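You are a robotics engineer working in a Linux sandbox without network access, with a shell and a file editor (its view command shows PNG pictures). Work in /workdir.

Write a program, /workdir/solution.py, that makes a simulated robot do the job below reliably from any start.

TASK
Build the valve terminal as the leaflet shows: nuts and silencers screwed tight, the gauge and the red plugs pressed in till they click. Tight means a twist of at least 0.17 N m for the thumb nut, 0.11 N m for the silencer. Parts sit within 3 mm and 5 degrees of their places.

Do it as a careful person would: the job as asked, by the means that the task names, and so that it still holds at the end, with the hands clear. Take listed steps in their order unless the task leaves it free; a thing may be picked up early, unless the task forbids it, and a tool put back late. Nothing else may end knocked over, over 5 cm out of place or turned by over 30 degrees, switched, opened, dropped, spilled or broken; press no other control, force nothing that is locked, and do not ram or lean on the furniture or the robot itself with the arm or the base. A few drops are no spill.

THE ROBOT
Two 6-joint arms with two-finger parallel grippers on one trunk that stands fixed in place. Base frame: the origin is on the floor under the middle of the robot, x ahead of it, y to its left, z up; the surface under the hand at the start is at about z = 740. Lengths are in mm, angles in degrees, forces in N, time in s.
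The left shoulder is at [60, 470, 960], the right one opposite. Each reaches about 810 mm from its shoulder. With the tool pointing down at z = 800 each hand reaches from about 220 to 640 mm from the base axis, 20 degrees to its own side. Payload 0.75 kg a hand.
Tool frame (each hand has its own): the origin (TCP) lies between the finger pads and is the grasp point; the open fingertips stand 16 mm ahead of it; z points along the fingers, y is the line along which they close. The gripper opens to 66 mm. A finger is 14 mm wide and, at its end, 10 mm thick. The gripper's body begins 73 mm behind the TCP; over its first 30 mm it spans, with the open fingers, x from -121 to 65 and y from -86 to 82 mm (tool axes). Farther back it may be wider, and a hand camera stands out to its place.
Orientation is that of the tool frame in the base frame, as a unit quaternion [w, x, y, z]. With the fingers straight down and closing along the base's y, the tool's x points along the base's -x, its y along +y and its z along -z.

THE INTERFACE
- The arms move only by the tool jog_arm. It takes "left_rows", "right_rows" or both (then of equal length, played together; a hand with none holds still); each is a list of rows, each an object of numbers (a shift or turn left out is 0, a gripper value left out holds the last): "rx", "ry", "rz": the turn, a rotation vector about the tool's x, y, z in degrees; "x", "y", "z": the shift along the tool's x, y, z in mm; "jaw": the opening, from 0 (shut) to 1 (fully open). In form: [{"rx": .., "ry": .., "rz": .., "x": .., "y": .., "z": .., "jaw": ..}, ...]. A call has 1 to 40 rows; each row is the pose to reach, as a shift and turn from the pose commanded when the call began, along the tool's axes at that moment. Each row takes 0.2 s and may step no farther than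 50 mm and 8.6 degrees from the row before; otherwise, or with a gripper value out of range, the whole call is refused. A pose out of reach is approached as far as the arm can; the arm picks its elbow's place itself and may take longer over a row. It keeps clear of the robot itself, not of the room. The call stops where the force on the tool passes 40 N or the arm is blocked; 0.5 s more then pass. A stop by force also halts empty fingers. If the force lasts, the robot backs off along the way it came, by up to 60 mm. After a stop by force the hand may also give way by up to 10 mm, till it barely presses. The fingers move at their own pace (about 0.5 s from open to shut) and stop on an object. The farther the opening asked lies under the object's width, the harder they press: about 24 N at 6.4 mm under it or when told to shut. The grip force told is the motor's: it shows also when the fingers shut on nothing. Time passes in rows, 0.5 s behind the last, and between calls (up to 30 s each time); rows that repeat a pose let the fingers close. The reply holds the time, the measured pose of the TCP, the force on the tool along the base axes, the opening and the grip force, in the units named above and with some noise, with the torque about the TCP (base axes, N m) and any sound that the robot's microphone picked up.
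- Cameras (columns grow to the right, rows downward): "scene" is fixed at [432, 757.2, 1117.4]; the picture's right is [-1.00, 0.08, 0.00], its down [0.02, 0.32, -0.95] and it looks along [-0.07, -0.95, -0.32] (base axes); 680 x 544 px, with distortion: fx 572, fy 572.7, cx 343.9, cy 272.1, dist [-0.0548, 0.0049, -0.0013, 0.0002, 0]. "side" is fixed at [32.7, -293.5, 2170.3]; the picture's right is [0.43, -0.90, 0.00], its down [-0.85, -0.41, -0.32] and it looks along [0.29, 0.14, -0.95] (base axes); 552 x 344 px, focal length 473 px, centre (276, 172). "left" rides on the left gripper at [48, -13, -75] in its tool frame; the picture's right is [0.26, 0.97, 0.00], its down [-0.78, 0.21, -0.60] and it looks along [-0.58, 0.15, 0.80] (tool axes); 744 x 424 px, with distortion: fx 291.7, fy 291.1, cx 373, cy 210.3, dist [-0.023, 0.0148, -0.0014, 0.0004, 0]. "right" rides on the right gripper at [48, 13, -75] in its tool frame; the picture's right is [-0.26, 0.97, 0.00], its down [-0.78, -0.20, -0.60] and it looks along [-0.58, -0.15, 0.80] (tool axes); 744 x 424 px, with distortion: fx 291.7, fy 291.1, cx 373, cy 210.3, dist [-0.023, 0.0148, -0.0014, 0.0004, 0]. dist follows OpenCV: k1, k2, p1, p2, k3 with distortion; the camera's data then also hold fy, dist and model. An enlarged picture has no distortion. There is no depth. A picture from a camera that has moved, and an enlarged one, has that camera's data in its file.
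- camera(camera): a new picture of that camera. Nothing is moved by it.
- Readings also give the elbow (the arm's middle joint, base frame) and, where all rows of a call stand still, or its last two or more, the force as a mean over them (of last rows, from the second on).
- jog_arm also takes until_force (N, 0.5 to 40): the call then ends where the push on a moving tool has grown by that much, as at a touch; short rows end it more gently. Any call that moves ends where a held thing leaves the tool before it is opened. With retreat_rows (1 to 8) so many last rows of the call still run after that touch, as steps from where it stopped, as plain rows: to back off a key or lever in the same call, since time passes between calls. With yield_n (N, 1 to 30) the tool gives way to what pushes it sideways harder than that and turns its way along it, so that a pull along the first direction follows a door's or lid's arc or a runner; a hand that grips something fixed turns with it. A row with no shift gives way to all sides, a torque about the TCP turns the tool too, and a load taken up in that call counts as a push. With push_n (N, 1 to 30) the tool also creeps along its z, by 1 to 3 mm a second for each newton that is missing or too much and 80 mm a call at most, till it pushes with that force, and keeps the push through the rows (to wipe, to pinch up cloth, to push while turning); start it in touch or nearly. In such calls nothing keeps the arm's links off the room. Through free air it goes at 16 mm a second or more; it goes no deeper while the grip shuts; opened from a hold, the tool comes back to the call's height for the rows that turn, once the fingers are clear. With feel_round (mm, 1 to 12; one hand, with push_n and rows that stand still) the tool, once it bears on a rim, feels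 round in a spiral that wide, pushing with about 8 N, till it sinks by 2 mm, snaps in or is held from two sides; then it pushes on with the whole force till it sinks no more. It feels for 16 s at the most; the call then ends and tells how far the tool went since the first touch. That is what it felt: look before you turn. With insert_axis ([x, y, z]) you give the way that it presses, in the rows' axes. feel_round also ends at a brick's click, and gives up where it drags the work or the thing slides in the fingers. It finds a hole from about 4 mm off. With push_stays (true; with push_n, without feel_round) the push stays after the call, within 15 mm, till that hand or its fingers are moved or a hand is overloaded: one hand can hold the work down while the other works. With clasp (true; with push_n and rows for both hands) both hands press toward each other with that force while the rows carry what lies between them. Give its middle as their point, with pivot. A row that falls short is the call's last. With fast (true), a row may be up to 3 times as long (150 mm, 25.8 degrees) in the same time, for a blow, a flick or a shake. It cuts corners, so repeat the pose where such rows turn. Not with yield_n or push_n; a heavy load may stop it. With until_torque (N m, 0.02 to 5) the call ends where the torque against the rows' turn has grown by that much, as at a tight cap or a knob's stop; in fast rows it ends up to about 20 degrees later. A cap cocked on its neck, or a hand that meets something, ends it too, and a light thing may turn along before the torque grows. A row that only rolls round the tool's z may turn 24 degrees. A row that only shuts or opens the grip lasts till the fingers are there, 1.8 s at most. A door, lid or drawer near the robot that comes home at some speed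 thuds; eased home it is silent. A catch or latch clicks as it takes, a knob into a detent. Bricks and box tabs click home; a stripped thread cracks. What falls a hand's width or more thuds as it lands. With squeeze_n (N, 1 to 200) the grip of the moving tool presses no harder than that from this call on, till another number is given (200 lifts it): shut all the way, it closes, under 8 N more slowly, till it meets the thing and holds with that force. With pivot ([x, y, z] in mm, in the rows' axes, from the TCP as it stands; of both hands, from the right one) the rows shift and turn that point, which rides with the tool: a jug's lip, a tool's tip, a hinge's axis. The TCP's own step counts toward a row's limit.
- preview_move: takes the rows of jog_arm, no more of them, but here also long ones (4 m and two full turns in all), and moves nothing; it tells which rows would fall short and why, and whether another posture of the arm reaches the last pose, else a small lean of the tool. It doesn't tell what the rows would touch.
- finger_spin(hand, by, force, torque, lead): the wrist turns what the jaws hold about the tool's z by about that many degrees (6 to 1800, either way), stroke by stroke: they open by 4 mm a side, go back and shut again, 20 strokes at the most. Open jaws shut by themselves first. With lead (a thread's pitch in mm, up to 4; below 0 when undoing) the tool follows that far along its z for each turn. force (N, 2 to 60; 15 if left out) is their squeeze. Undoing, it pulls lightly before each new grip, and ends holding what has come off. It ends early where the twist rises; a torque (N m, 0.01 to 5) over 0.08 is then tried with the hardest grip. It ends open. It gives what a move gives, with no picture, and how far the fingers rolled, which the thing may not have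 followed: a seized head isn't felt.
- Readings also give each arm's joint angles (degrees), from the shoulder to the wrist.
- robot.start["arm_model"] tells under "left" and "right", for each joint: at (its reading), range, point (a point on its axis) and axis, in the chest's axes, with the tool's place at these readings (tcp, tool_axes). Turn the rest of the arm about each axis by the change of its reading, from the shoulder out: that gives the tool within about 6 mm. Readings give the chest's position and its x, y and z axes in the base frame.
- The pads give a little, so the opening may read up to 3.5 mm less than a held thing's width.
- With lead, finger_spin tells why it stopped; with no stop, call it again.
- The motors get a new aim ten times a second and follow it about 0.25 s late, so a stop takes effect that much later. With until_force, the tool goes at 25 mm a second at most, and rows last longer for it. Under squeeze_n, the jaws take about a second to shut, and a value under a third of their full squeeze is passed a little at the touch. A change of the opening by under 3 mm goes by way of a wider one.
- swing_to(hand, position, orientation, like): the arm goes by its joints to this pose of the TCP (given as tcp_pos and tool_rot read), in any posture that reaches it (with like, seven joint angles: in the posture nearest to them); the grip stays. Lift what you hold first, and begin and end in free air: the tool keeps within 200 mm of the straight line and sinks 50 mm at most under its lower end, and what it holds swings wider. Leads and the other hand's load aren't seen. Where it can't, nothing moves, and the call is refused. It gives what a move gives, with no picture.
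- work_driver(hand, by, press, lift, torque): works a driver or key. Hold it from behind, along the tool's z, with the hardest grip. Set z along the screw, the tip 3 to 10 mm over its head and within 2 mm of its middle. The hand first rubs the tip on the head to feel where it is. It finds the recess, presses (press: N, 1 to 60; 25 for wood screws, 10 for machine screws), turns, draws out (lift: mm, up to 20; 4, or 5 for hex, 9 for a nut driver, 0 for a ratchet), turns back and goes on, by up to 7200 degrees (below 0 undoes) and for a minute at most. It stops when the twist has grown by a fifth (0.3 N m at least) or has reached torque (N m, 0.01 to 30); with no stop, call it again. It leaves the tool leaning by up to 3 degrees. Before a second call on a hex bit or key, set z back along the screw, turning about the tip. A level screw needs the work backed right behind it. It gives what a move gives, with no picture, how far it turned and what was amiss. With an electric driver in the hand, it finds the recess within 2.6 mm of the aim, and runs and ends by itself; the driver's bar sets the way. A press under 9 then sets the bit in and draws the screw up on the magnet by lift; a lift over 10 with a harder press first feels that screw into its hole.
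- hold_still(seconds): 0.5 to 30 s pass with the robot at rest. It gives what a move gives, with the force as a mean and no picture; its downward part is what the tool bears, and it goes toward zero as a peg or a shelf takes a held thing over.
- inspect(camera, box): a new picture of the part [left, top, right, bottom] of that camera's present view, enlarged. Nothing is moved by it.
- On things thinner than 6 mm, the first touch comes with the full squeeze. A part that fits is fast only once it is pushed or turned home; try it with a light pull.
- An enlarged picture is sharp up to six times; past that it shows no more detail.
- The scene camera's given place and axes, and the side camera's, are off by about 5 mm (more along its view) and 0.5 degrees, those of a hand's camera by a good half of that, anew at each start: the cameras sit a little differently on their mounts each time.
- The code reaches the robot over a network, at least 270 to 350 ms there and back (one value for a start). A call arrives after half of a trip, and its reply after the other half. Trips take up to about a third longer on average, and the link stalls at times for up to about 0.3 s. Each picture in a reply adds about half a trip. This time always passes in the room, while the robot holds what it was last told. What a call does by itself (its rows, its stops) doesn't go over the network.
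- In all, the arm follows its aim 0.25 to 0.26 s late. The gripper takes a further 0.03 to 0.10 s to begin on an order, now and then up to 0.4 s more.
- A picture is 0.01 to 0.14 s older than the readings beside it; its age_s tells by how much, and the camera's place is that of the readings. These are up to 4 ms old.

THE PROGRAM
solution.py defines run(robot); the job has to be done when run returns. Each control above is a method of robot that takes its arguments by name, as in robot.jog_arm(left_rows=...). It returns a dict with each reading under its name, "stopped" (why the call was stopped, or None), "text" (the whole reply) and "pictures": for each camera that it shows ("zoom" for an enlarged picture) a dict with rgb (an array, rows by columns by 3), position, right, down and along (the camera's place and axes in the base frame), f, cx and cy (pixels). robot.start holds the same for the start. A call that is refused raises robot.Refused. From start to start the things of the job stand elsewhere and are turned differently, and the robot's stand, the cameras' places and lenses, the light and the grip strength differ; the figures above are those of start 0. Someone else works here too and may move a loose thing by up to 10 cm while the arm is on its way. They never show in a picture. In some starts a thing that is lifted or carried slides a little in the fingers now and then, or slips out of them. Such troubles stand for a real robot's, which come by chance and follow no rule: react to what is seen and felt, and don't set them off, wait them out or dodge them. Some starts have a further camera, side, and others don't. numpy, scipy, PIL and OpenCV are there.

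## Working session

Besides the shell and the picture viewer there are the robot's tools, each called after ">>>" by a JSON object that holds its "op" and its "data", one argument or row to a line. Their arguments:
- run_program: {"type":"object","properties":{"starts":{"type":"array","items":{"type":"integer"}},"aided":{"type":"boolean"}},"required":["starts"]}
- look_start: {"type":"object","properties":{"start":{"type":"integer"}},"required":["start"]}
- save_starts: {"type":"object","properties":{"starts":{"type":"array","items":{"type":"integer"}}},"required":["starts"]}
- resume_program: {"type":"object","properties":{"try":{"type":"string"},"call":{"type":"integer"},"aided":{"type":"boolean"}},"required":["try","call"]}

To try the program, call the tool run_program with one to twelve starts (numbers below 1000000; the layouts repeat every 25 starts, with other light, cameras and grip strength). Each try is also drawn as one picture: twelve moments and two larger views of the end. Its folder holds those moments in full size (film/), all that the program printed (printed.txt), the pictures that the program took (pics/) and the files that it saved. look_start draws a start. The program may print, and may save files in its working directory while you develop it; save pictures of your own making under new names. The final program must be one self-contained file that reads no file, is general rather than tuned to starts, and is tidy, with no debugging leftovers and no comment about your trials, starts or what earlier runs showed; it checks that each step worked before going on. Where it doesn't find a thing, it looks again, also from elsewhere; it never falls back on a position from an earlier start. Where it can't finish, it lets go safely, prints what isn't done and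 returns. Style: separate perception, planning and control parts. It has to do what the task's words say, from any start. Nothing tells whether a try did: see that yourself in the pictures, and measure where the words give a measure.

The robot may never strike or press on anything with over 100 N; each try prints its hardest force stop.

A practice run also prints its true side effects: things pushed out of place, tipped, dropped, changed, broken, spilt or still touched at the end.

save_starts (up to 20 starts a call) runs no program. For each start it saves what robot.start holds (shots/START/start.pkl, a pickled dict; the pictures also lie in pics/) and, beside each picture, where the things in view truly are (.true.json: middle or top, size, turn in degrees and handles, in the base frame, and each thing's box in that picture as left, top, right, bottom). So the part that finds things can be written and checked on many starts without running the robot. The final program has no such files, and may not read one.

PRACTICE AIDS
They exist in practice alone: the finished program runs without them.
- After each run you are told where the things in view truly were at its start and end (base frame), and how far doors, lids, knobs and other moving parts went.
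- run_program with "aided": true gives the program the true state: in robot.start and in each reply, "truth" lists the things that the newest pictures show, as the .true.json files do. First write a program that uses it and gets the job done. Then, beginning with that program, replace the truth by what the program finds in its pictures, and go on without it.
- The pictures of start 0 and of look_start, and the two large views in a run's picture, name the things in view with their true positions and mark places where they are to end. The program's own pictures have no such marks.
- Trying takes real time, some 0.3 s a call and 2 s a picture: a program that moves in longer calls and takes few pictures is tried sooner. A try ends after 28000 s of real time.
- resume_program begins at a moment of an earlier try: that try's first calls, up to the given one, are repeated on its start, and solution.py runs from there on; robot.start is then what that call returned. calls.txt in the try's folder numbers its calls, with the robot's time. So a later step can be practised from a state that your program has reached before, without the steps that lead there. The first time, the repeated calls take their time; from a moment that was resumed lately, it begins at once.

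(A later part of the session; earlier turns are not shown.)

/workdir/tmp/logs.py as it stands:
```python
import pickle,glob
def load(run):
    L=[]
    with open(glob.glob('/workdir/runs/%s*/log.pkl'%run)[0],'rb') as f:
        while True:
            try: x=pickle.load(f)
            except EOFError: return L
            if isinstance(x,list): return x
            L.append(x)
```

```bash
cd /workdir && cat src/80*.py; cat exp/dev.py exp/main.py exp/cfg.py; cat mk nt
```

```text
# ======================================================================================
# The job
# ======================================================================================

class Job:
    """`doubtful` are the seats to look at after a trouble, and `is_stale` tells that loose parts may have moved."""

    STATION_VIEWS = ((340, 20, 0), (240, 70, 10), (230, -30, -10), (230, 45, 30), (200, 110, 0),
                     (300, -10, 15), (280, 90, -10), (260, 0, -15), (320, 45, 10))
    TABLE_VIEWS = {"left": ((350, 150, 0, -20), (400, 150, 0, -10), (450, 300, -30, -20)),
                   "right": ((250, 0, 0, -10), (400, -225, 60, -10), (400, -300, 0, -20), (400, -375, 60, -20),
                             (500, -375, 60, -20), (350, -525, 0, -20))}
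    VIEW_CHANGES = ((0, 0, 0, 0), (-30, 40, -45, 12), (30, -40, 40, 8))
    ATTEMPTS, MOST_STOPS = 7, 4

    def __init__(self, robot):
        self.world = World(Calibration(robot.start))
        self.hands = {name: Hand(robot, name, self.world) for name in HANDS}
        self.doubtful = []
        self.is_stale = True

    def _use(self, name):
        """That hand, once the other is out of its way."""
        for hand in self.hands.values():
            if hand.name != name:
                hand.park()
        return self.hands[name]

    def _use_nearer(self, step):
        seat = (self.world.station @ step.seat)[:3, 3]
        return self._use(min(HANDS, key=lambda name: np.linalg.norm(self.hands[name].arm.linkage.shoulder - seat)))

    def _calibrate(self):
        """Finds the station, and from several views of it learns where each hand truly is."""
        calibration = self.world.calibration
        for hand in self.hands.values():
            hand.arm.swing(hand.arm.joints_for(Hand.PARKING[hand.name]))
        for name in HANDS[::-1]:
            hand = self._use(name)
            for view in self.STATION_VIEWS:
                target = apply(self.world.station, (-30 if calibration.sightings else -60, 0, 0))
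                hand.move_to(view_pose(calibration, name, target, *view), FULL_OPENING)
                hand.eye.shoot()
                hand.eye.station()
                if calibration.knows(name) == 5:
                    break
            if calibration.knows(name) < 3:
                raise Trouble(f"the {name} camera does not find the manifold")
        note("calibration", calibration.values.reshape(5, 6))

    def _survey(self, kind):
        """Looks the table over, and again from elsewhere while no part of that kind is found."""
        for change in self.VIEW_CHANGES:
            views = []
            for name, places in self.TABLE_VIEWS.items():
                hand = self._use(name)
                for x, y, yaw, tilt in np.add(places, change):
                    hand.move_to(hand_pose((x, y, 1010), yaw, tilt), FULL_OPENING)
                    views.append(hand.eye.view())
            self.world.take_stock(views)
            note("stock", [(part.kind.name, *apply(part.frame, part.kind.shape.middle).round().tolist()) for part in self.world.loose])
            if self.world.loose_of(kind):
                self.is_stale = False
                return
        raise Trouble(f"no {kind.name} is to be seen")

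    def _best_pick(self, plan):
        return plan.pick({name: hand.arm.tool for name, hand in self.hands.items()})

    def _take(self, plan):
        """Looks at the plan's part from near by and picks it up; returns the hand that holds it."""
        part, pick, sunk = plan.part, self._best_pick(plan), 0.0
        for _ in range(3):
            if pick is None:
                break
            frame = self._use(pick.hand).look_at(part, pick)
            sunk = min(0.0, part.kind.shape.lowest(frame) - TABLE_TOP)
            note("seen", part.kind.name, pose_twist(inverse(part.frame) @ frame), sunk)
            part.frame, before = raised(frame, -sunk), pick
            pick = self._best_pick(plan)
            if pick is not None and pick.hand == before.hand and angle_between(pick.tool[:3, 0], before.tool[:3, 0]) < 35:
                break
        if pick is None:
            raise Trouble(f"the {part.kind.name} can't be grasped where it lies")
        note("pick", pick.hand, pick.cost, pose_twist(pick.grasp.tool), pick.grasp.width, pick.opening, pick.tool[:3, 3], pick.tool[:3, 2])
        hand = self._use(pick.hand)
        hand.pick_up(part, pick, raised(pick.tool, sunk))
        return hand

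    def _bring(self, plan):
        """Moves the plan's part to where the plan ends, by way of stops if need be."""
        for _ in range(self.MOST_STOPS + 1):
            hand = self._take(plan)
            frame, is_seat = plan.place(hand.name, hand.grasp)
            if frame is None:
                raise Trouble(f"there is no place for the {plan.kind.name} as it is held")
            if is_seat:
                self.doubtful = [plan.step] + ([] if BAR_STEP in self.world.seated else list(self.world.seated))
                hand.install(plan.step, inverse(plan.station) @ frame)
                return self._check(plan.step, hand)
            hand.set_down(frame)
            if plan.step is None:
                return
        raise Trouble(f"the {plan.kind.name} does not come to its seat")

    def _fill(self, step):
        """Brings the handiest part into the step's seat; a neighbour that bars all grasps is first put aside."""
        world = self.world
        if not world.astray(step) and (self.is_stale or not world.loose_of(step.kind)):
            self._survey(step.kind)
        plans = [Plan(world, part, step) for part in world.astray(step) or world.loose_of(step.kind)]
        costs = [getattr(self._best_pick(plan), "cost", np.inf) for plan in plans]
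        plan = plans[int(np.argmin(costs))]
        if np.isinf(min(costs)) and world.neighbour(plan.part):
            self._bring(Plan(world, world.neighbour(plan.part), None, away_from=plan.part))
            plan = Plan(world, plan.part, step)
        self._bring(plan)
        note("DONE", step)

    def _check(self, step, hand=None):
        """Makes sure by a look that the step's part sits right."""
        (hand or self._use_nearer(step)).check_seat(step)
        if step not in self.world.seated:
            self.doubtful = [other for other in self.doubtful if other is not step]
            raise Trouble(f"{step} does not sit right")
        self.doubtful = []

    def _turn(self, step, work):
        """Does one piece of screwing on the step's part, lets go and looks at it; returns what the work does."""
        hand, self.doubtful = self._use_nearer(step), [step]
        result = work(Screwing(hand, step))
        hand.let_go(Strokes.ROOM)
        self._check(step, hand)
        return result

    def _tighten(self, step):
        world = self.world
        if step in world.turned_home:
            return
        is_tight = self._turn(step, Screwing.tighten)
        if world.seated[step] > 0:
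            if step is NUT_STEPS[-1]:
                world.turned_home.discard(NUT_STEPS[0])
                world.fast.discard(NUT_STEPS[0])
                self._turn(NUT_STEPS[0], Screwing.loosen)
            raise Trouble(f"{step} has not come down to its seat")
        world.turned_home.add(step)
        if is_tight:
            world.fast.add(step)
        note("TIGHT", step, is_tight)

    def _clamp(self):
        """Tightens the nuts only when both are nearly home, since one alone would lever the bar up."""
        first, second = NUT_STEPS
        if first not in self.world.turned_home:
            for _ in range(3):
                if self.world.seated[first] > Screwing.WAITING_HEIGHT + 0.5:
                    self._turn(first, Screwing.run_near)
            self._turn(second, Screwing.run_home_and_ease)
        self._tighten(first)
        self._tighten(second)

    def _complete(self, step):
        """Does what is left to do of the step."""
        if step not in self.world.seated:
            self._fill(step)
        if step is NUT_STEPS[-1]:
            self._clamp()
        elif step in SILENCER_STEPS:
            self._tighten(step)

    def _review(self):
        """After a trouble: empties the hands, and finds out what is in the seats that they have been at."""
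        self.is_stale = True
        for hand in self.hands.values():
            hand.get_free()
        while self.doubtful:
            self._use_nearer(self.doubtful[0]).check_seat(self.doubtful[0])
            del self.doubtful[0]

    def _insist(self, step, then_check):
        """Completes all steps up to this one and looks at some earlier ones again, starting afresh after any trouble."""
        for attempt in range(self.ATTEMPTS):
            try:
                if attempt:
                    self._review()
                for due in STEPS[:STEPS.index(step) + 1]:
                    self._complete(due)
                for earlier in then_check:
                    self._check(earlier)
                return
            except Trouble as trouble:
                print(f"Trouble with {step}: {trouble}.")
                note("TROUBLE", step, trouble)
        raise Trouble(f"{self.ATTEMPTS} attempts at {step} have failed")

    def build(self):
        self._calibrate()
        checks = {VALVE_STEPS[-1]: VALVE_STEPS[:-1], PLUG_STEPS[-1]: [GAUGE_STEP, PLUG_STEPS[0]]}
        for step in STEPS:
            self._insist(step, checks.get(step, ()))

    def finish(self):
        """Leaves the hands empty and clear, and tells what isn't done."""
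        for hand in sorted(self.hands.values(), key=lambda hand: hand.part is None):
            for _ in range(3):
                try:
                    hand.get_free()
                    hand.park()
                    break
                except Trouble as trouble:
                    print(f"Trouble while clearing up: {trouble}.")
        for step in STEPS:
            if not self.world.is_done(step):
                print(f"Not done: {step}" + (" is in place but was not found fast." if step in self.world.seated else "."))
        if all(map(self.world.is_done, STEPS)):
            print("The valve terminal is built.")


def job(robot):
    job = Job(robot)
    try:
        job.build()
    except Trouble as trouble:
        print(f"Stopped: {trouble}.")
    job.finish()


# ---- development only ----
import pickle, time, traceback
np.set_printoptions(precision=2, suppress=True, linewidth=200)
NOTES = []
CLOCK = [0, 0.0]
TRUTH = []
TIME_CAP = [1e9]
def note(*a):
    import io
    s = io.StringIO(); print('[%d %.0f]' % tuple(CLOCK), *[round(x, 2) if isinstance(x, float) else x for x in a], file=s); NOTES.append(s.getvalue())
def pack(reply):
    r = dict(reply)
    if r.get('pictures'):
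        r['pictures'] = {k: {**{a: b for a, b in p.items() if a != 'rgb'}, 'png': cv2.imencode('.png', np.ascontiguousarray(p['rgb'][:, :, ::-1]), [cv2.IMWRITE_PNG_COMPRESSION, 1])[1]} for k, p in r['pictures'].items()}
    return r
def unpack(reply):
    r = dict(reply)
    if r.get('pictures'):
        r['pictures'] = {k: {**p, 'rgb': cv2.imdecode(p['png'], 1)[:, :, ::-1]} for k, p in r['pictures'].items()}
    return r
class EndOfLog(BaseException): pass
def load_log(run):
    import glob
    with open(glob.glob('/workdir/runs/%s*/log.pkl' % run)[0], 'rb') as f:
        while True:
            try: x = pickle.load(f)
            except EOFError: return
            if isinstance(x, list): yield from x
            else: yield x
class Recorder:
    """Logs calls; the first `upto` calls are answered from an old log."""
    def __init__(s, robot, old=None, upto=0):
        s.robot, s.old, s.upto, s.n = robot, old, upto, 0
        s.start = unpack(next(old)[2]) if old else robot.start
        s.Refused = robot.Refused if robot else ValueError
        s.file = open('log.pkl', 'wb') if robot else None
        s.write(('start', {}, pack(s.start)))
    def write(s, entry):
        s.n += 1
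        if s.file: pickle.dump(entry, s.file); s.file.flush()
    def __getattr__(s, name):
        def call(**kw):
            n = s.n; CLOCK[0] = n
            if n <= s.upto:
                entry = next(s.old, None)
                if entry is None: raise EndOfLog()
                if entry[0] != name: note('REPLAY DIFFERS', n, name, entry[0]); print(NOTES[-1]); raise EndOfLog()
                s.write(entry); r = entry[2]
                if isinstance(r, str): raise s.Refused(r)
                r = unpack(r)
            else:
                if s.robot is None: raise EndOfLog()
                try: r = getattr(s.robot, name)(**kw)
                except s.Refused as e:
                    s.write((name, kw, str(e))); note('REFUSED', name, e); raise
                s.write((name, kw, pack(r)))
            if 'time' in r: CLOCK[1] = r['time']
            if name == 'camera': TRUTH[:] = r.get('truth') or []
            if name == 'inspect': TRUTH.extend(r.get('truth') or [])
            if CLOCK[1] > TIME_CAP[0]: print('time cap'); raise EndOfLog()
            extra = [l for l in r.get('text', '').split('\n') if l and not l.startswith(('time', 'left_', 'right_', 'chest', 'left joints allow', 'right joints allow', 'truth', 'stops so far'))]
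            if extra and name not in ('camera', 'inspect'): note('TEXT', name, ' | '.join(extra)[:400])
            return r
        return call
REPLAY = None
def dev_run(robot, job):
    old, upto = (load_log(REPLAY[0]), REPLAY[1]) if REPLAY else (None, 0)
    rec = Recorder(robot, old, upto)
    try: job(rec)
    except EndOfLog: pass
    except Exception: note(traceback.format_exc()); print(traceback.format_exc()[-400:])
    finally:
        note('CPU', time.process_time())
        if robot is not None: open('notes.txt', 'w').write(''.join(NOTES))
    return rec
DEV_STOP = True
DRAW = None
SHAPE_NAMES = {id(MANIFOLD): 'manifold', **{id(k.shape): k.name for k in KINDS}}
def draw(pic, bodies, others, up):
    im = pic.rgb[:, :, ::-1].copy()
    for i, b in enumerate(bodies):
        s = sample_edges(pic, b, bodies[:i] + bodies[i + 1:] + others, up, 3, 1)
        for p, c in zip(s.pixels, s.contrast):
            q = np.round(p).astype(int); im[q[1], q[0]] = (0, 255, 255) if np.linalg.norm(c) > 10 else (255, 0, 255)
    return im
def note_fit(eye, shape, guess, fit, others):
    note('fit', SHAPE_NAMES[id(shape)], fit.support, fit.samples, pose_twist(inverse(guess) @ fit.frame))
    if DRAW and DRAW[0] <= CLOCK[0] <= DRAW[1]:
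        for k, pic in enumerate(eye.pictures):
            cv2.imwrite('/workdir/tmp/v/%04d_%d_%s_%d.png' % (CLOCK[0], len(NOTES), SHAPE_NAMES[id(shape)].split()[0], k), draw(pic, [Body(shape, fit.frame)], others, inverse(eye.camera)[:3, 2]))
def note_truth(tag, kind, frame, eye):
    names = {BAR: 'clamp bar', NUT: 'thumb nut', SILENCER: 'silencer', PLUG: 'blanking plug', GAUGE: 'pressure gauge', BLANK: 'blanking block'}
    items = [t for t in TRUTH if t['name'] == names.get(kind, 'solenoid valve')]
    if frame is None: note('truth', tag, kind.name, 'unseen', [(t['centre'], t['yaw'], t['tilt']) for t in items][:3])
    elif items:
        middle = apply(frame, kind.shape.middle); t = min(items, key=lambda t: np.linalg.norm(middle - t['centre']))
        note('truth', tag, eye.hand, kind.name, middle - t['centre'], 'yaw', wrap(heading(frame[:, 0]) - t['yaw'] - 90), 'tilt', angle_between(frame[:3, 2], Z), t['tilt'], t['centre'], t['yaw'])
def run(robot): dev_run(robot, job)
TIME_CAP[0] = 3500
#!/bin/bash
# mk [extra files] : builds a development solution.py
cd /workdir; cat src/[1-8]*.py exp/dev.py exp/main.py "$@" > solution.py; python3 -m py_compile solution.py
#!/bin/bash
# nt RUN from to [pattern to drop]
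awk -v a=$2 -v b=$3 '{n=substr($1,2)+0; if ($1 ~ /^\[[0-9]+$/) on=(n>=a && n<=b); if (on) print}' /workdir/runs/$1*/notes.txt | grep -v -E "${4:-steer|match|arrive|fit|held|so far: [0-9]*, the hardest at [0-9]* N$}" | sed 's/  */ /g; s/\[ /[/g; s/ \]/]/g' | cut -c1-230
```

```bash
cd /workdir && grep -n "TROUBLE" runs/027_start73/notes.txt | head; cat tmp/show.py; cat tmp/sn.py; cat py; ls runs/027_start73 | head -20
```

```text
133:[149 319] TROUBLE the blue valve on place 4 the left fingers met something on their way down
156:[180 412] TROUBLE the blue valve on place 4 the left fingers met something on their way down
179:[211 511] TROUBLE the blue valve on place 4 the left fingers met something on their way down
202:[242 608] TROUBLE the blue valve on place 4 the left fingers met something on their way down
225:[273 707] TROUBLE the blue valve on place 4 the left fingers met something on their way down
248:[304 798] TROUBLE the blue valve on place 4 the left fingers met something on their way down
272:[336 886] TROUBLE the blue valve on place 4 the left fingers met something on their way down
import sys,pickle,numpy as np
sys.path.insert(0,'/workdir/tmp')
from logs import load
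L=load(sys.argv[1]); h=sys.argv[4] if len(sys.argv)>4 else 'right'
f=lambda v:' '.join('%g'%x for x in v)
for n in range(int(sys.argv[2]),min(len(L),int(sys.argv[3])+1)):
    name,kw,r=L[n]
    if isinstance(r,str): print(n,name,r); continue
    if name in('camera','inspect'): continue
    rows=kw.get(h+'_rows',[])
    print(n,name[:3],len(rows) or '',' '.join('%s%.3g'%(k,v) for k,v in {**(rows[0] if rows else {}),**(rows[-1] if rows else {})}.items() if abs(v)>.05 or k=='jaw'),' '.join('%s=%s'%(k,v) for k,v in kw.items() if 'rows' not in k and name!='swing_to'),'|',f(r[h+'_tcp_pos']),'F',f(r[h+'_force']),'T',f(r[h+'_wrist_torque']),'w',r[h+'_gripper_width'],'q5',r[h+'_joint angles'][-1],r.get('heard') or '')
import glob,pickle,sys
exec(''.join(open(f).read() for f in sorted(glob.glob('/workdir/src/[1-4]*.py'))+['/workdir/exp/dev.py']))
def shapes(): return {'manifold':MANIFOLD,'bench':BENCH,'leaflet':LEAFLET,**{k.name:k.shape for k in KINDS}}
def snap(f):
    d=pickle.load(open(f,'rb')); pics=[]
    for png,ff,c in d['pics']:
        p=Picture.__new__(Picture); p.rgb=cv2.imdecode(png,1); p.f=ff; p.centre=c; p.size=np.array(p.rgb.shape[1::-1]); p._blurred={}; pics.append(p)
    d['pictures']=pics; d['K']=next(k for k in KINDS if k.name==d['kind']); S=shapes()
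    d['bodies']=[Body(S[n],fr) for n,fr in d['others']]; d['name']=f.split('/')[-1][9:-4]
    return d
def files(pat): return sorted(glob.glob('/workdir/tmp/snap/*'+pat+'*'))
def others_cam(d):
    back=inverse(d['camera'])
    return [Body(b.shape,back@b.frame) for b in d['bodies']+[Body(Shape(finger_solids(d['opening'])),d['tool'])]]
def overlay(d,frame,k=-1,shape=None):
    back=inverse(d['camera'])
    return draw(d['pictures'][k],[Body(shape or d['K'].shape,back@frame)],others_cam(d),back[:3,2])
def montage(ims,out,cols=3,w=558,labels=None):
    ims=[cv2.resize(im,(w,int(w*424/744)),interpolation=cv2.INTER_AREA) for im in ims]
    for im,l in zip(ims,labels or []): cv2.putText(im,l,(4,16),0,0.5,(0,255,255),1)
    while len(ims)%cols: ims.append(0*ims[0])
    cv2.imwrite(out,np.vstack([np.hstack(ims[i:i+cols]) for i in range(0,len(ims),cols)]))
def run(): pass
TN={'clamp bar':'clamp bar','thumb nut':'thumb nut','silencer':'silencer','red plug':'blanking plug','gauge':'pressure gauge','blanking block':'blanking block'}
def true_station(d):
    p=d['station'][:3,3]; return pose((min((374,424),key=lambda v:abs(v-p[0])),min((-38,-88),key=lambda v:abs(v-p[1])),776))
def truth_of(d,frame):
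    m=apply(frame,d['K'].shape.middle); it=[t for t in d['truth'] if t['name']==TN.get(d['kind'],'solenoid valve')]
    return min(it,key=lambda t:np.linalg.norm(m-t['centre'])) if it else None
def rel_err(d,frame,seen=True):
    """believed - true middle, relative to the station"""
    st=d['station']
    if seen and d.get('seen_station') and d['seen_station'][0]==d['call'] and d['seen_station'][1] is not None: st=d['seen_station'][1]
    t=truth_of(d,frame)
    if t is None: return np.full(3,np.nan)
    return apply(inverse(st)@frame,d['K'].shape.middle)-apply(inverse(true_station(d)),t['centre'])
def at_station(d): return d.get('seen_station') and d['seen_station'][0]==d['call']
def refit(d,guess,doubt,shape=None,slack=None,axes=None):
    back=inverse(d['camera']); axes=d['axes'] if axes is None else axes
    ip=np.kron(np.eye(2),guess[:3,:3].T@axes)
    fit=fit_shape(d['pictures'][::-1],shape or d['K'].shape,back@guess,ip@spread(*doubt)@ip.T,others_cam(d),back[:3,2],max(slack or d['slack'],2*doubt[0]))
    return d['camera']@fit.frame,fit
#!/bin/bash
cd /workdir; PYTHONPATH=$PYTHONPATH:/workdir exec python3 "$@"
calls.txt
film
film.png
log.pkl
notes.txt
pics
printed.txt
solution.py
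```

```bash
cd /workdir && grep -n "TROUBLE\|DONE" runs/027_start87/notes.txt runs/027_start89/notes.txt | cut -c1-220
```

```text
runs/027_start87/notes.txt:77:[85 205] DONE the blue valve on place 1
runs/027_start87/notes.txt:138:[150 301] DONE the green valve on place 2
runs/027_start87/notes.txt:208:[241 449] DONE the blue valve on place 4
runs/027_start87/notes.txt:230:[268 495] TROUBLE the orange valve on place 5 the left arm did not get where it should (stopped in row 8 (left hand): the held thing left the tool; the commanded pose is now the measured on
runs/027_start87/notes.txt:312:[382 704] DONE the orange valve on place 5
runs/027_start87/notes.txt:409:[505 890] DONE the blanking block on place 3
runs/027_start87/notes.txt:449:[554 985] TROUBLE the clamp bar over the studs the clamp bar is not where it was
runs/027_start87/notes.txt:506:[647 1192] TROUBLE the clamp bar over the studs the right arm did not get where it should (stopped in row 1 (right hand): the held thing left the tool; the commanded pose is now the measure
runs/027_start87/notes.txt:688:[843 1476] TROUBLE the clamp bar over the studs the clamp bar over the studs does not sit right
runs/027_start87/notes.txt:722:[872 1522] TROUBLE the clamp bar over the studs the fingers did not shut on the clamp bar as they should
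runs/027_start87/notes.txt:736:[888 1542] TROUBLE the clamp bar over the studs the fingers did not shut on the clamp bar as they should
runs/027_start87/notes.txt:749:[902 1561] TROUBLE the clamp bar over the studs the fingers did not shut on the clamp bar as they should
runs/027_start87/notes.txt:927:[1076 1774] TROUBLE the clamp bar over the studs the clamp bar does not go in
runs/027_start89/notes.txt:77:[86 206] DONE the blue valve on place 1
runs/027_start89/notes.txt:144:[173 336] DONE the green valve on place 2
runs/027_start89/notes.txt:182:[217 401] DONE the blue valve on place 4
runs/027_start89/notes.txt:244:[301 536] DONE the orange valve on place 5
runs/027_start89/notes.txt:289:[351 620] DONE the blanking block on place 3
runs/027_start89/notes.txt:371:[438 747] DONE the clamp bar over the studs
runs/027_start89/notes.txt:405:[480 846] DONE the thumb nut on the left stud
runs/027_start89/notes.txt:438:[521 918] DONE the thumb nut on the right stud
runs/027_start89/notes.txt:592:[761 1420] DONE the silencer in the far exhaust
runs/027_start89/notes.txt:708:[912 1686] DONE the silencer in the near exhaust
runs/027_start89/notes.txt:752:[960 1799] TROUBLE the gauge in its port the gauge is not where it was
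runs/027_start89/notes.txt:758:[980 1864] TROUBLE the gauge in its port the gauge can't be grasped where it lies
runs/027_start89/notes.txt:764:[999 1924] TROUBLE the gauge in its port the gauge can't be grasped where it lies
runs/027_start89/notes.txt:770:[1018 1983] TROUBLE the gauge in its port the gauge can't be grasped where it lies
runs/027_start89/notes.txt:776:[1037 2042] TROUBLE the gauge in its port the gauge can't be grasped where it lies
runs/027_start89/notes.txt:782:[1056 2101] TROUBLE the gauge in its port the gauge can't be grasped where it lies
runs/027_start89/notes.txt:788:[1075 2160] TROUBLE the gauge in its port the gauge can't be grasped where it lies
```

```bash
cd /workdir && ./nt 027_start73 120 150 "zzzz" ; ./py tmp/show.py 027_start73 135 150 left; ./nt 027_start89 930 1000 "steer|arrive"
```

```text
[120 269] fit manifold 0.87 979 [-0.11 0.06 0.17 -0.03 0.08 -0.02]
[121 273] steer [-0.73 -0.11 -1.08 0.38 -0.21 0.08]
[122 274] steer [-2.16 1.16 -1.82 0.66 0.16 -0.1]
[123 275] steer [-0.4 0.13 1.73 0.41 -0.25 -0.11]
[123 275] set 3.73 [-0.4 0.13 -3.73 0.41 -0.25 -0.11]
[124 276] steer [-0.18 0. -2.25 0.41 -0.26 -0.1]
[125 277] steer [0.04 -0.14 -1.12 0.39 -0.39 0.24]
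[126 278] steer [0.08 -0.13 -0.4 0.4 -0.39 0.26]
[127 279] steer [0.15 -0. -1.26 0.47 -0.46 0.43]
[128 280] steer [0.03 0.16 -1.17 0.56 -0.39 0.43]
[129 282] steer [-0.49 0.73 -0.97 0.64 -0.31 0.42]
[130 283] steer [-0.26 1.69 -0.06 0.99 -0.17 0.36]
[130 283] set on -1.94 [-0.26 1.69 1.94 0.99 -0.17 0.36]
[137 296] fit manifold 0.98 1319 [-0.1 -0.1 -0.2 -0.08 -0.04 0.12]
[137 296] fit green valve 0.88 499 [0.03 -0.13 0.12 0.5 0.75 -0.11]
[137 296] truth seat left green valve [-6.5 -0.17 -0.65] yaw -0.46 tilt 0.85 0 [424.0, -10.0, 799.0] -90.0
[137 296] check the green valve on place 2 0.0 [0.03 -0.13 0.12 0.5 0.75 -0.11]
[137 296] DONE the green valve on place 2
[141 306] fit blue valve 0.82 890 [0.4 -0.48 -0.74 0.08 -0.27 -0.01]
[141 306] truth loose left blue valve [-5.51 -1.8 -1.03] yaw -0.01 tilt 0.28 0 [539.0, 80.0, 763.0] 15.0
[141 306] seen blue valve [0.4 -0.48 -0.74 0.08 -0.27 -0.01] -0.85
[141 306] pick left 6.4 [0. 5.7 35.77 114.93 -114.93 22.86] 54 66.0 [527.93 76.96 775.92] [0.37 0.1 -0.92]
[145 314] arrive [-0.05 0.1 -0.97 0.28 0.08 -0.22] [-0.03 -0.22 0.24 0.07 -0.21 0.26] [-0.18 0.26 0.16 0.25 0.07 0.06]
[146 315] steer [0.6 0.11 1.24 0.02 -0.11 0.18]
[147 316] steer [2.64 -2.07 2.39 -0.72 -0.69 0.22]
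[148 318] steer [-0.45 4.25 -5.18 0.7 0.79 0.11]
[149 319] steer [-0.46 4.46 -4.85 0.63 1.27 -0.23]
[149 319] TROUBLE the blue valve on place 4 the left fingers met something on their way down
135 jog 25 x-17.5 y38.3 z-40 rx6.92 ry-18.8 rz136 jaw1  | 391.3 24.6 908 F 11.9 -15.9 -1.1 T 0.28 0.34 0.05 w 65.9 q5 13.0 
138 jog 19 x-17.7 y128 z88.4 rx0.632 ry27.8 rz122 jaw1  | 507.8 76.5 840.9 F -16.4 16.4 -0.2 T -0.38 -0.2 -0.1 w 65.9 q5 -109.2 
139 jog 3 x-6.43 y-3.13 z14.6 rx0.394 ry-0.218 rz-0.245  | 507.6 78.5 825.3 F 4.3 -5.9 3.8 T 0.27 0.33 0.12 w 65.9 q5 -108.5 
142 jog 4 x22.9 y3.72 z7.07 rx-0.439 ry-0.0903 rz0.232 jaw1  | 531.1 82.9 826.2 F -19.2 18.2 0.7 T -0.24 -0.35 -0.12 w 65.9 q5 -111.9 
143 jog 3 x-7.35 y-3.88 z21 rx0.547 ry0.119 rz-0.138  | 531 84.9 807.1 F -0.8 0.8 4.7 T 0.23 0.34 0.16 w 65.9 q5 -111.0 
144 swi    | 534.8 82.4 820.3 F -1.4 0.1 -7.5 T -0.27 -0.28 -0.07 w 65.9 q5 -111.8 
145 swi    | 531.5 83.3 809.3 F 3.9 -2.7 5.4 T 0.23 0.3 0.16 w 65.9 q5 -110.8 
146 swi    | 530.9 83.4 796.1 F 2.8 -2.2 4.8 T 0.21 0.3 0.13 w 65.9 q5 -110.6 
147 swi    | 528.8 85.6 781.7 F -13.4 12.4 7 T 0.03 0.82 0.01 w 65.9 q5 -110.4 
148 swi    | 532.2 79.6 782.7 F 2.3 -3.6 8.7 T 0.13 0.9 0.07 w 65.9 q5 -109.2 
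149 swi    | 532.2 79.5 782.7 F 2.1 -3.6 11.3 T -0.22 1.22 0.05 w 65.9 q5 -108.3 
150 jog 8 x28 y16.7 z-80.5 rx-4.09 ry0.992 rz-0.823  | 530.6 77.6 829.8 F -0.4 0.4 -8.1 T -0.24 -0.3 -0.13 w 65.9 q5 -110.4 
[930 1723] spin 324.13 22 False 1.88 0.02 [0.03 0.4 -0.94] 18.6
[933 1731] back [-0.69 -0.12 -1.44 -0.08 0.36 0.46] -0.07
[934 1732] hold [-0.96 -0.02 -1.53 -0.19 0.32 0.1] 18.6
[935 1736] spin 323.88 22 False 0.99 -0.06 [-0.44 -0.31 -1.81] 18.6
[938 1744] back [-1.06 -0.32 -2.22 -0.19 0.33 0.35] 0.03
[939 1745] hold [-1.15 -0.02 -2.12 -0.19 0.32 0.1] 18.4
[940 1748] spin 175.21 22 False 0.5 0.09 [0.8 0.84 -2.04] 18.4
[941 1758] TEXT jog_arm stopped in row 25 (right hand): the torque grew by the amount asked; the commanded pose is now the measured one
[942 1759] spin 149.29 6 True 0.11 -0.03 [-0.56 -0.63 -2.11] 18.4
[945 1766] back [-0.58 -0.11 -2.32 -0.05 0.24 0.23] -0.03
[946 1768] hold [-1.05 0.09 -2.6 -0.16 0.2 0.12] 18.4
[949 1771] wrench [0.14 0.24 0.18] 0.05 0.06 [-1.47 0.27 -2.57] 18.6 
[957 1784] fit manifold 0.75 478 [0.52 -0.27 0.03 0.2 0.02 0.05]
[957 1784] fit silencer 0.9 474 [-0.46 -0.12 0.86 -0.52 0.47 0.23]
[957 1784] truth seat right silencer [-2.2 -4.53 -0.17] yaw 102.82 tilt 0.59 0 [358.0, -178.0, 792.0] 167.0
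[957 1784] check the silencer in the near exhaust 0.0 [-0.46 -0.12 0.86 -0.52 0.47 0.23]
[957 1784] TIGHT the silencer in the near exhaust True
[960 1799] fit gauge 0.0 728 [0. 0. 0. 0. 0. 0.]
[960 1799] fit gauge 0.0 728 [0. 0. 0. 0. 0. 0.]
[960 1799] fit gauge 0.0 728 [0. 0. 0. -0. 0. 0.]
[960 1799] fit gauge 0.0 787 [0. 0. 0. 0. -0. -0.]
[960 1799] fit gauge 0.0 798 [0. 0. 0. -0. -0. 0.]
[960 1799] fit gauge 0.0 807 [0. 0. 0. -0. -0. -0.]
[960 1799] fit gauge 0.0 554 [0. 0. 0. -0. 0. -0.]
[960 1799] fit gauge 0.0 583 [0. 0. 0. 0. -0. -0.]
[960 1799] fit gauge 0.0 581 [0. 0. 0. -0. 0. 0.]
[960 1799] fit gauge 0.0 580 [0. 0. 0. -0. 0. 0.]
[960 1799] fit gauge 0.0 618 [0. 0. 0. 0. -0. 0.]
[960 1799] fit gauge 0.0 644 [0. 0. 0. -0. -0. 0.]
[960 1799] fit gauge 0.0 575 [0. 0. 0. 0. 0. 0.]
[960 1799] truth loose gauge unseen [([631.0, -326.0, 757.0], 26.0, 180), ([631.0, -326.0, 757.0], 26.0, 180)]
[960 1799] TROUBLE the gauge in its port the gauge is not where it was
[980 1864] leaflet [784.12 -151.07 739.87] 2.13 0.73
[980 1864] match gauge [626.35 -331.71 757.32] [-0. 0. -1.] 180.0 2587.63 0.76 0.75
[980 1864] match red plug [381.46 -519.16 753.39] [0. 0. 1.] 0.0 414.22 0.7 0.69
[980 1864] match red plug [360.92 -483.24 753.39] [0. 0. 1.] 0.0 342.58 0.7 0.66
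[980 1864] stock [('gauge', 626.0, -332.0, 757.0), ('red plug', 381.0, -519.0, 753.0), ('red plug', 361.0, -483.0, 753.0)]
[980 1864] TROUBLE the gauge in its port the gauge can't be grasped where it lies
[999 1924] leaflet [784.12 -152.67 739.87] 1.73 0.72
[999 1924] match gauge [627.08 -331.62 757.32] [-0. 0. -1.] 180.0 2624.12 0.77 0.77
[999 1924] match red plug [381.62 -518.67 753.39] [0. 0. 1.] 0.0 411.44 0.7 0.69
[999 1924] match red plug [361.09 -482.4 753.39] [0. 0. 1.] 0.0 346.61 0.71 0.67
[999 1924] stock [('gauge', 627.0, -332.0, 757.0), ('red plug', 382.0, -519.0, 753.0), ('red plug', 361.0, -482.0, 753.0)]
[999 1924] TROUBLE the gauge in its port the gauge can't be grasped where it lies
```

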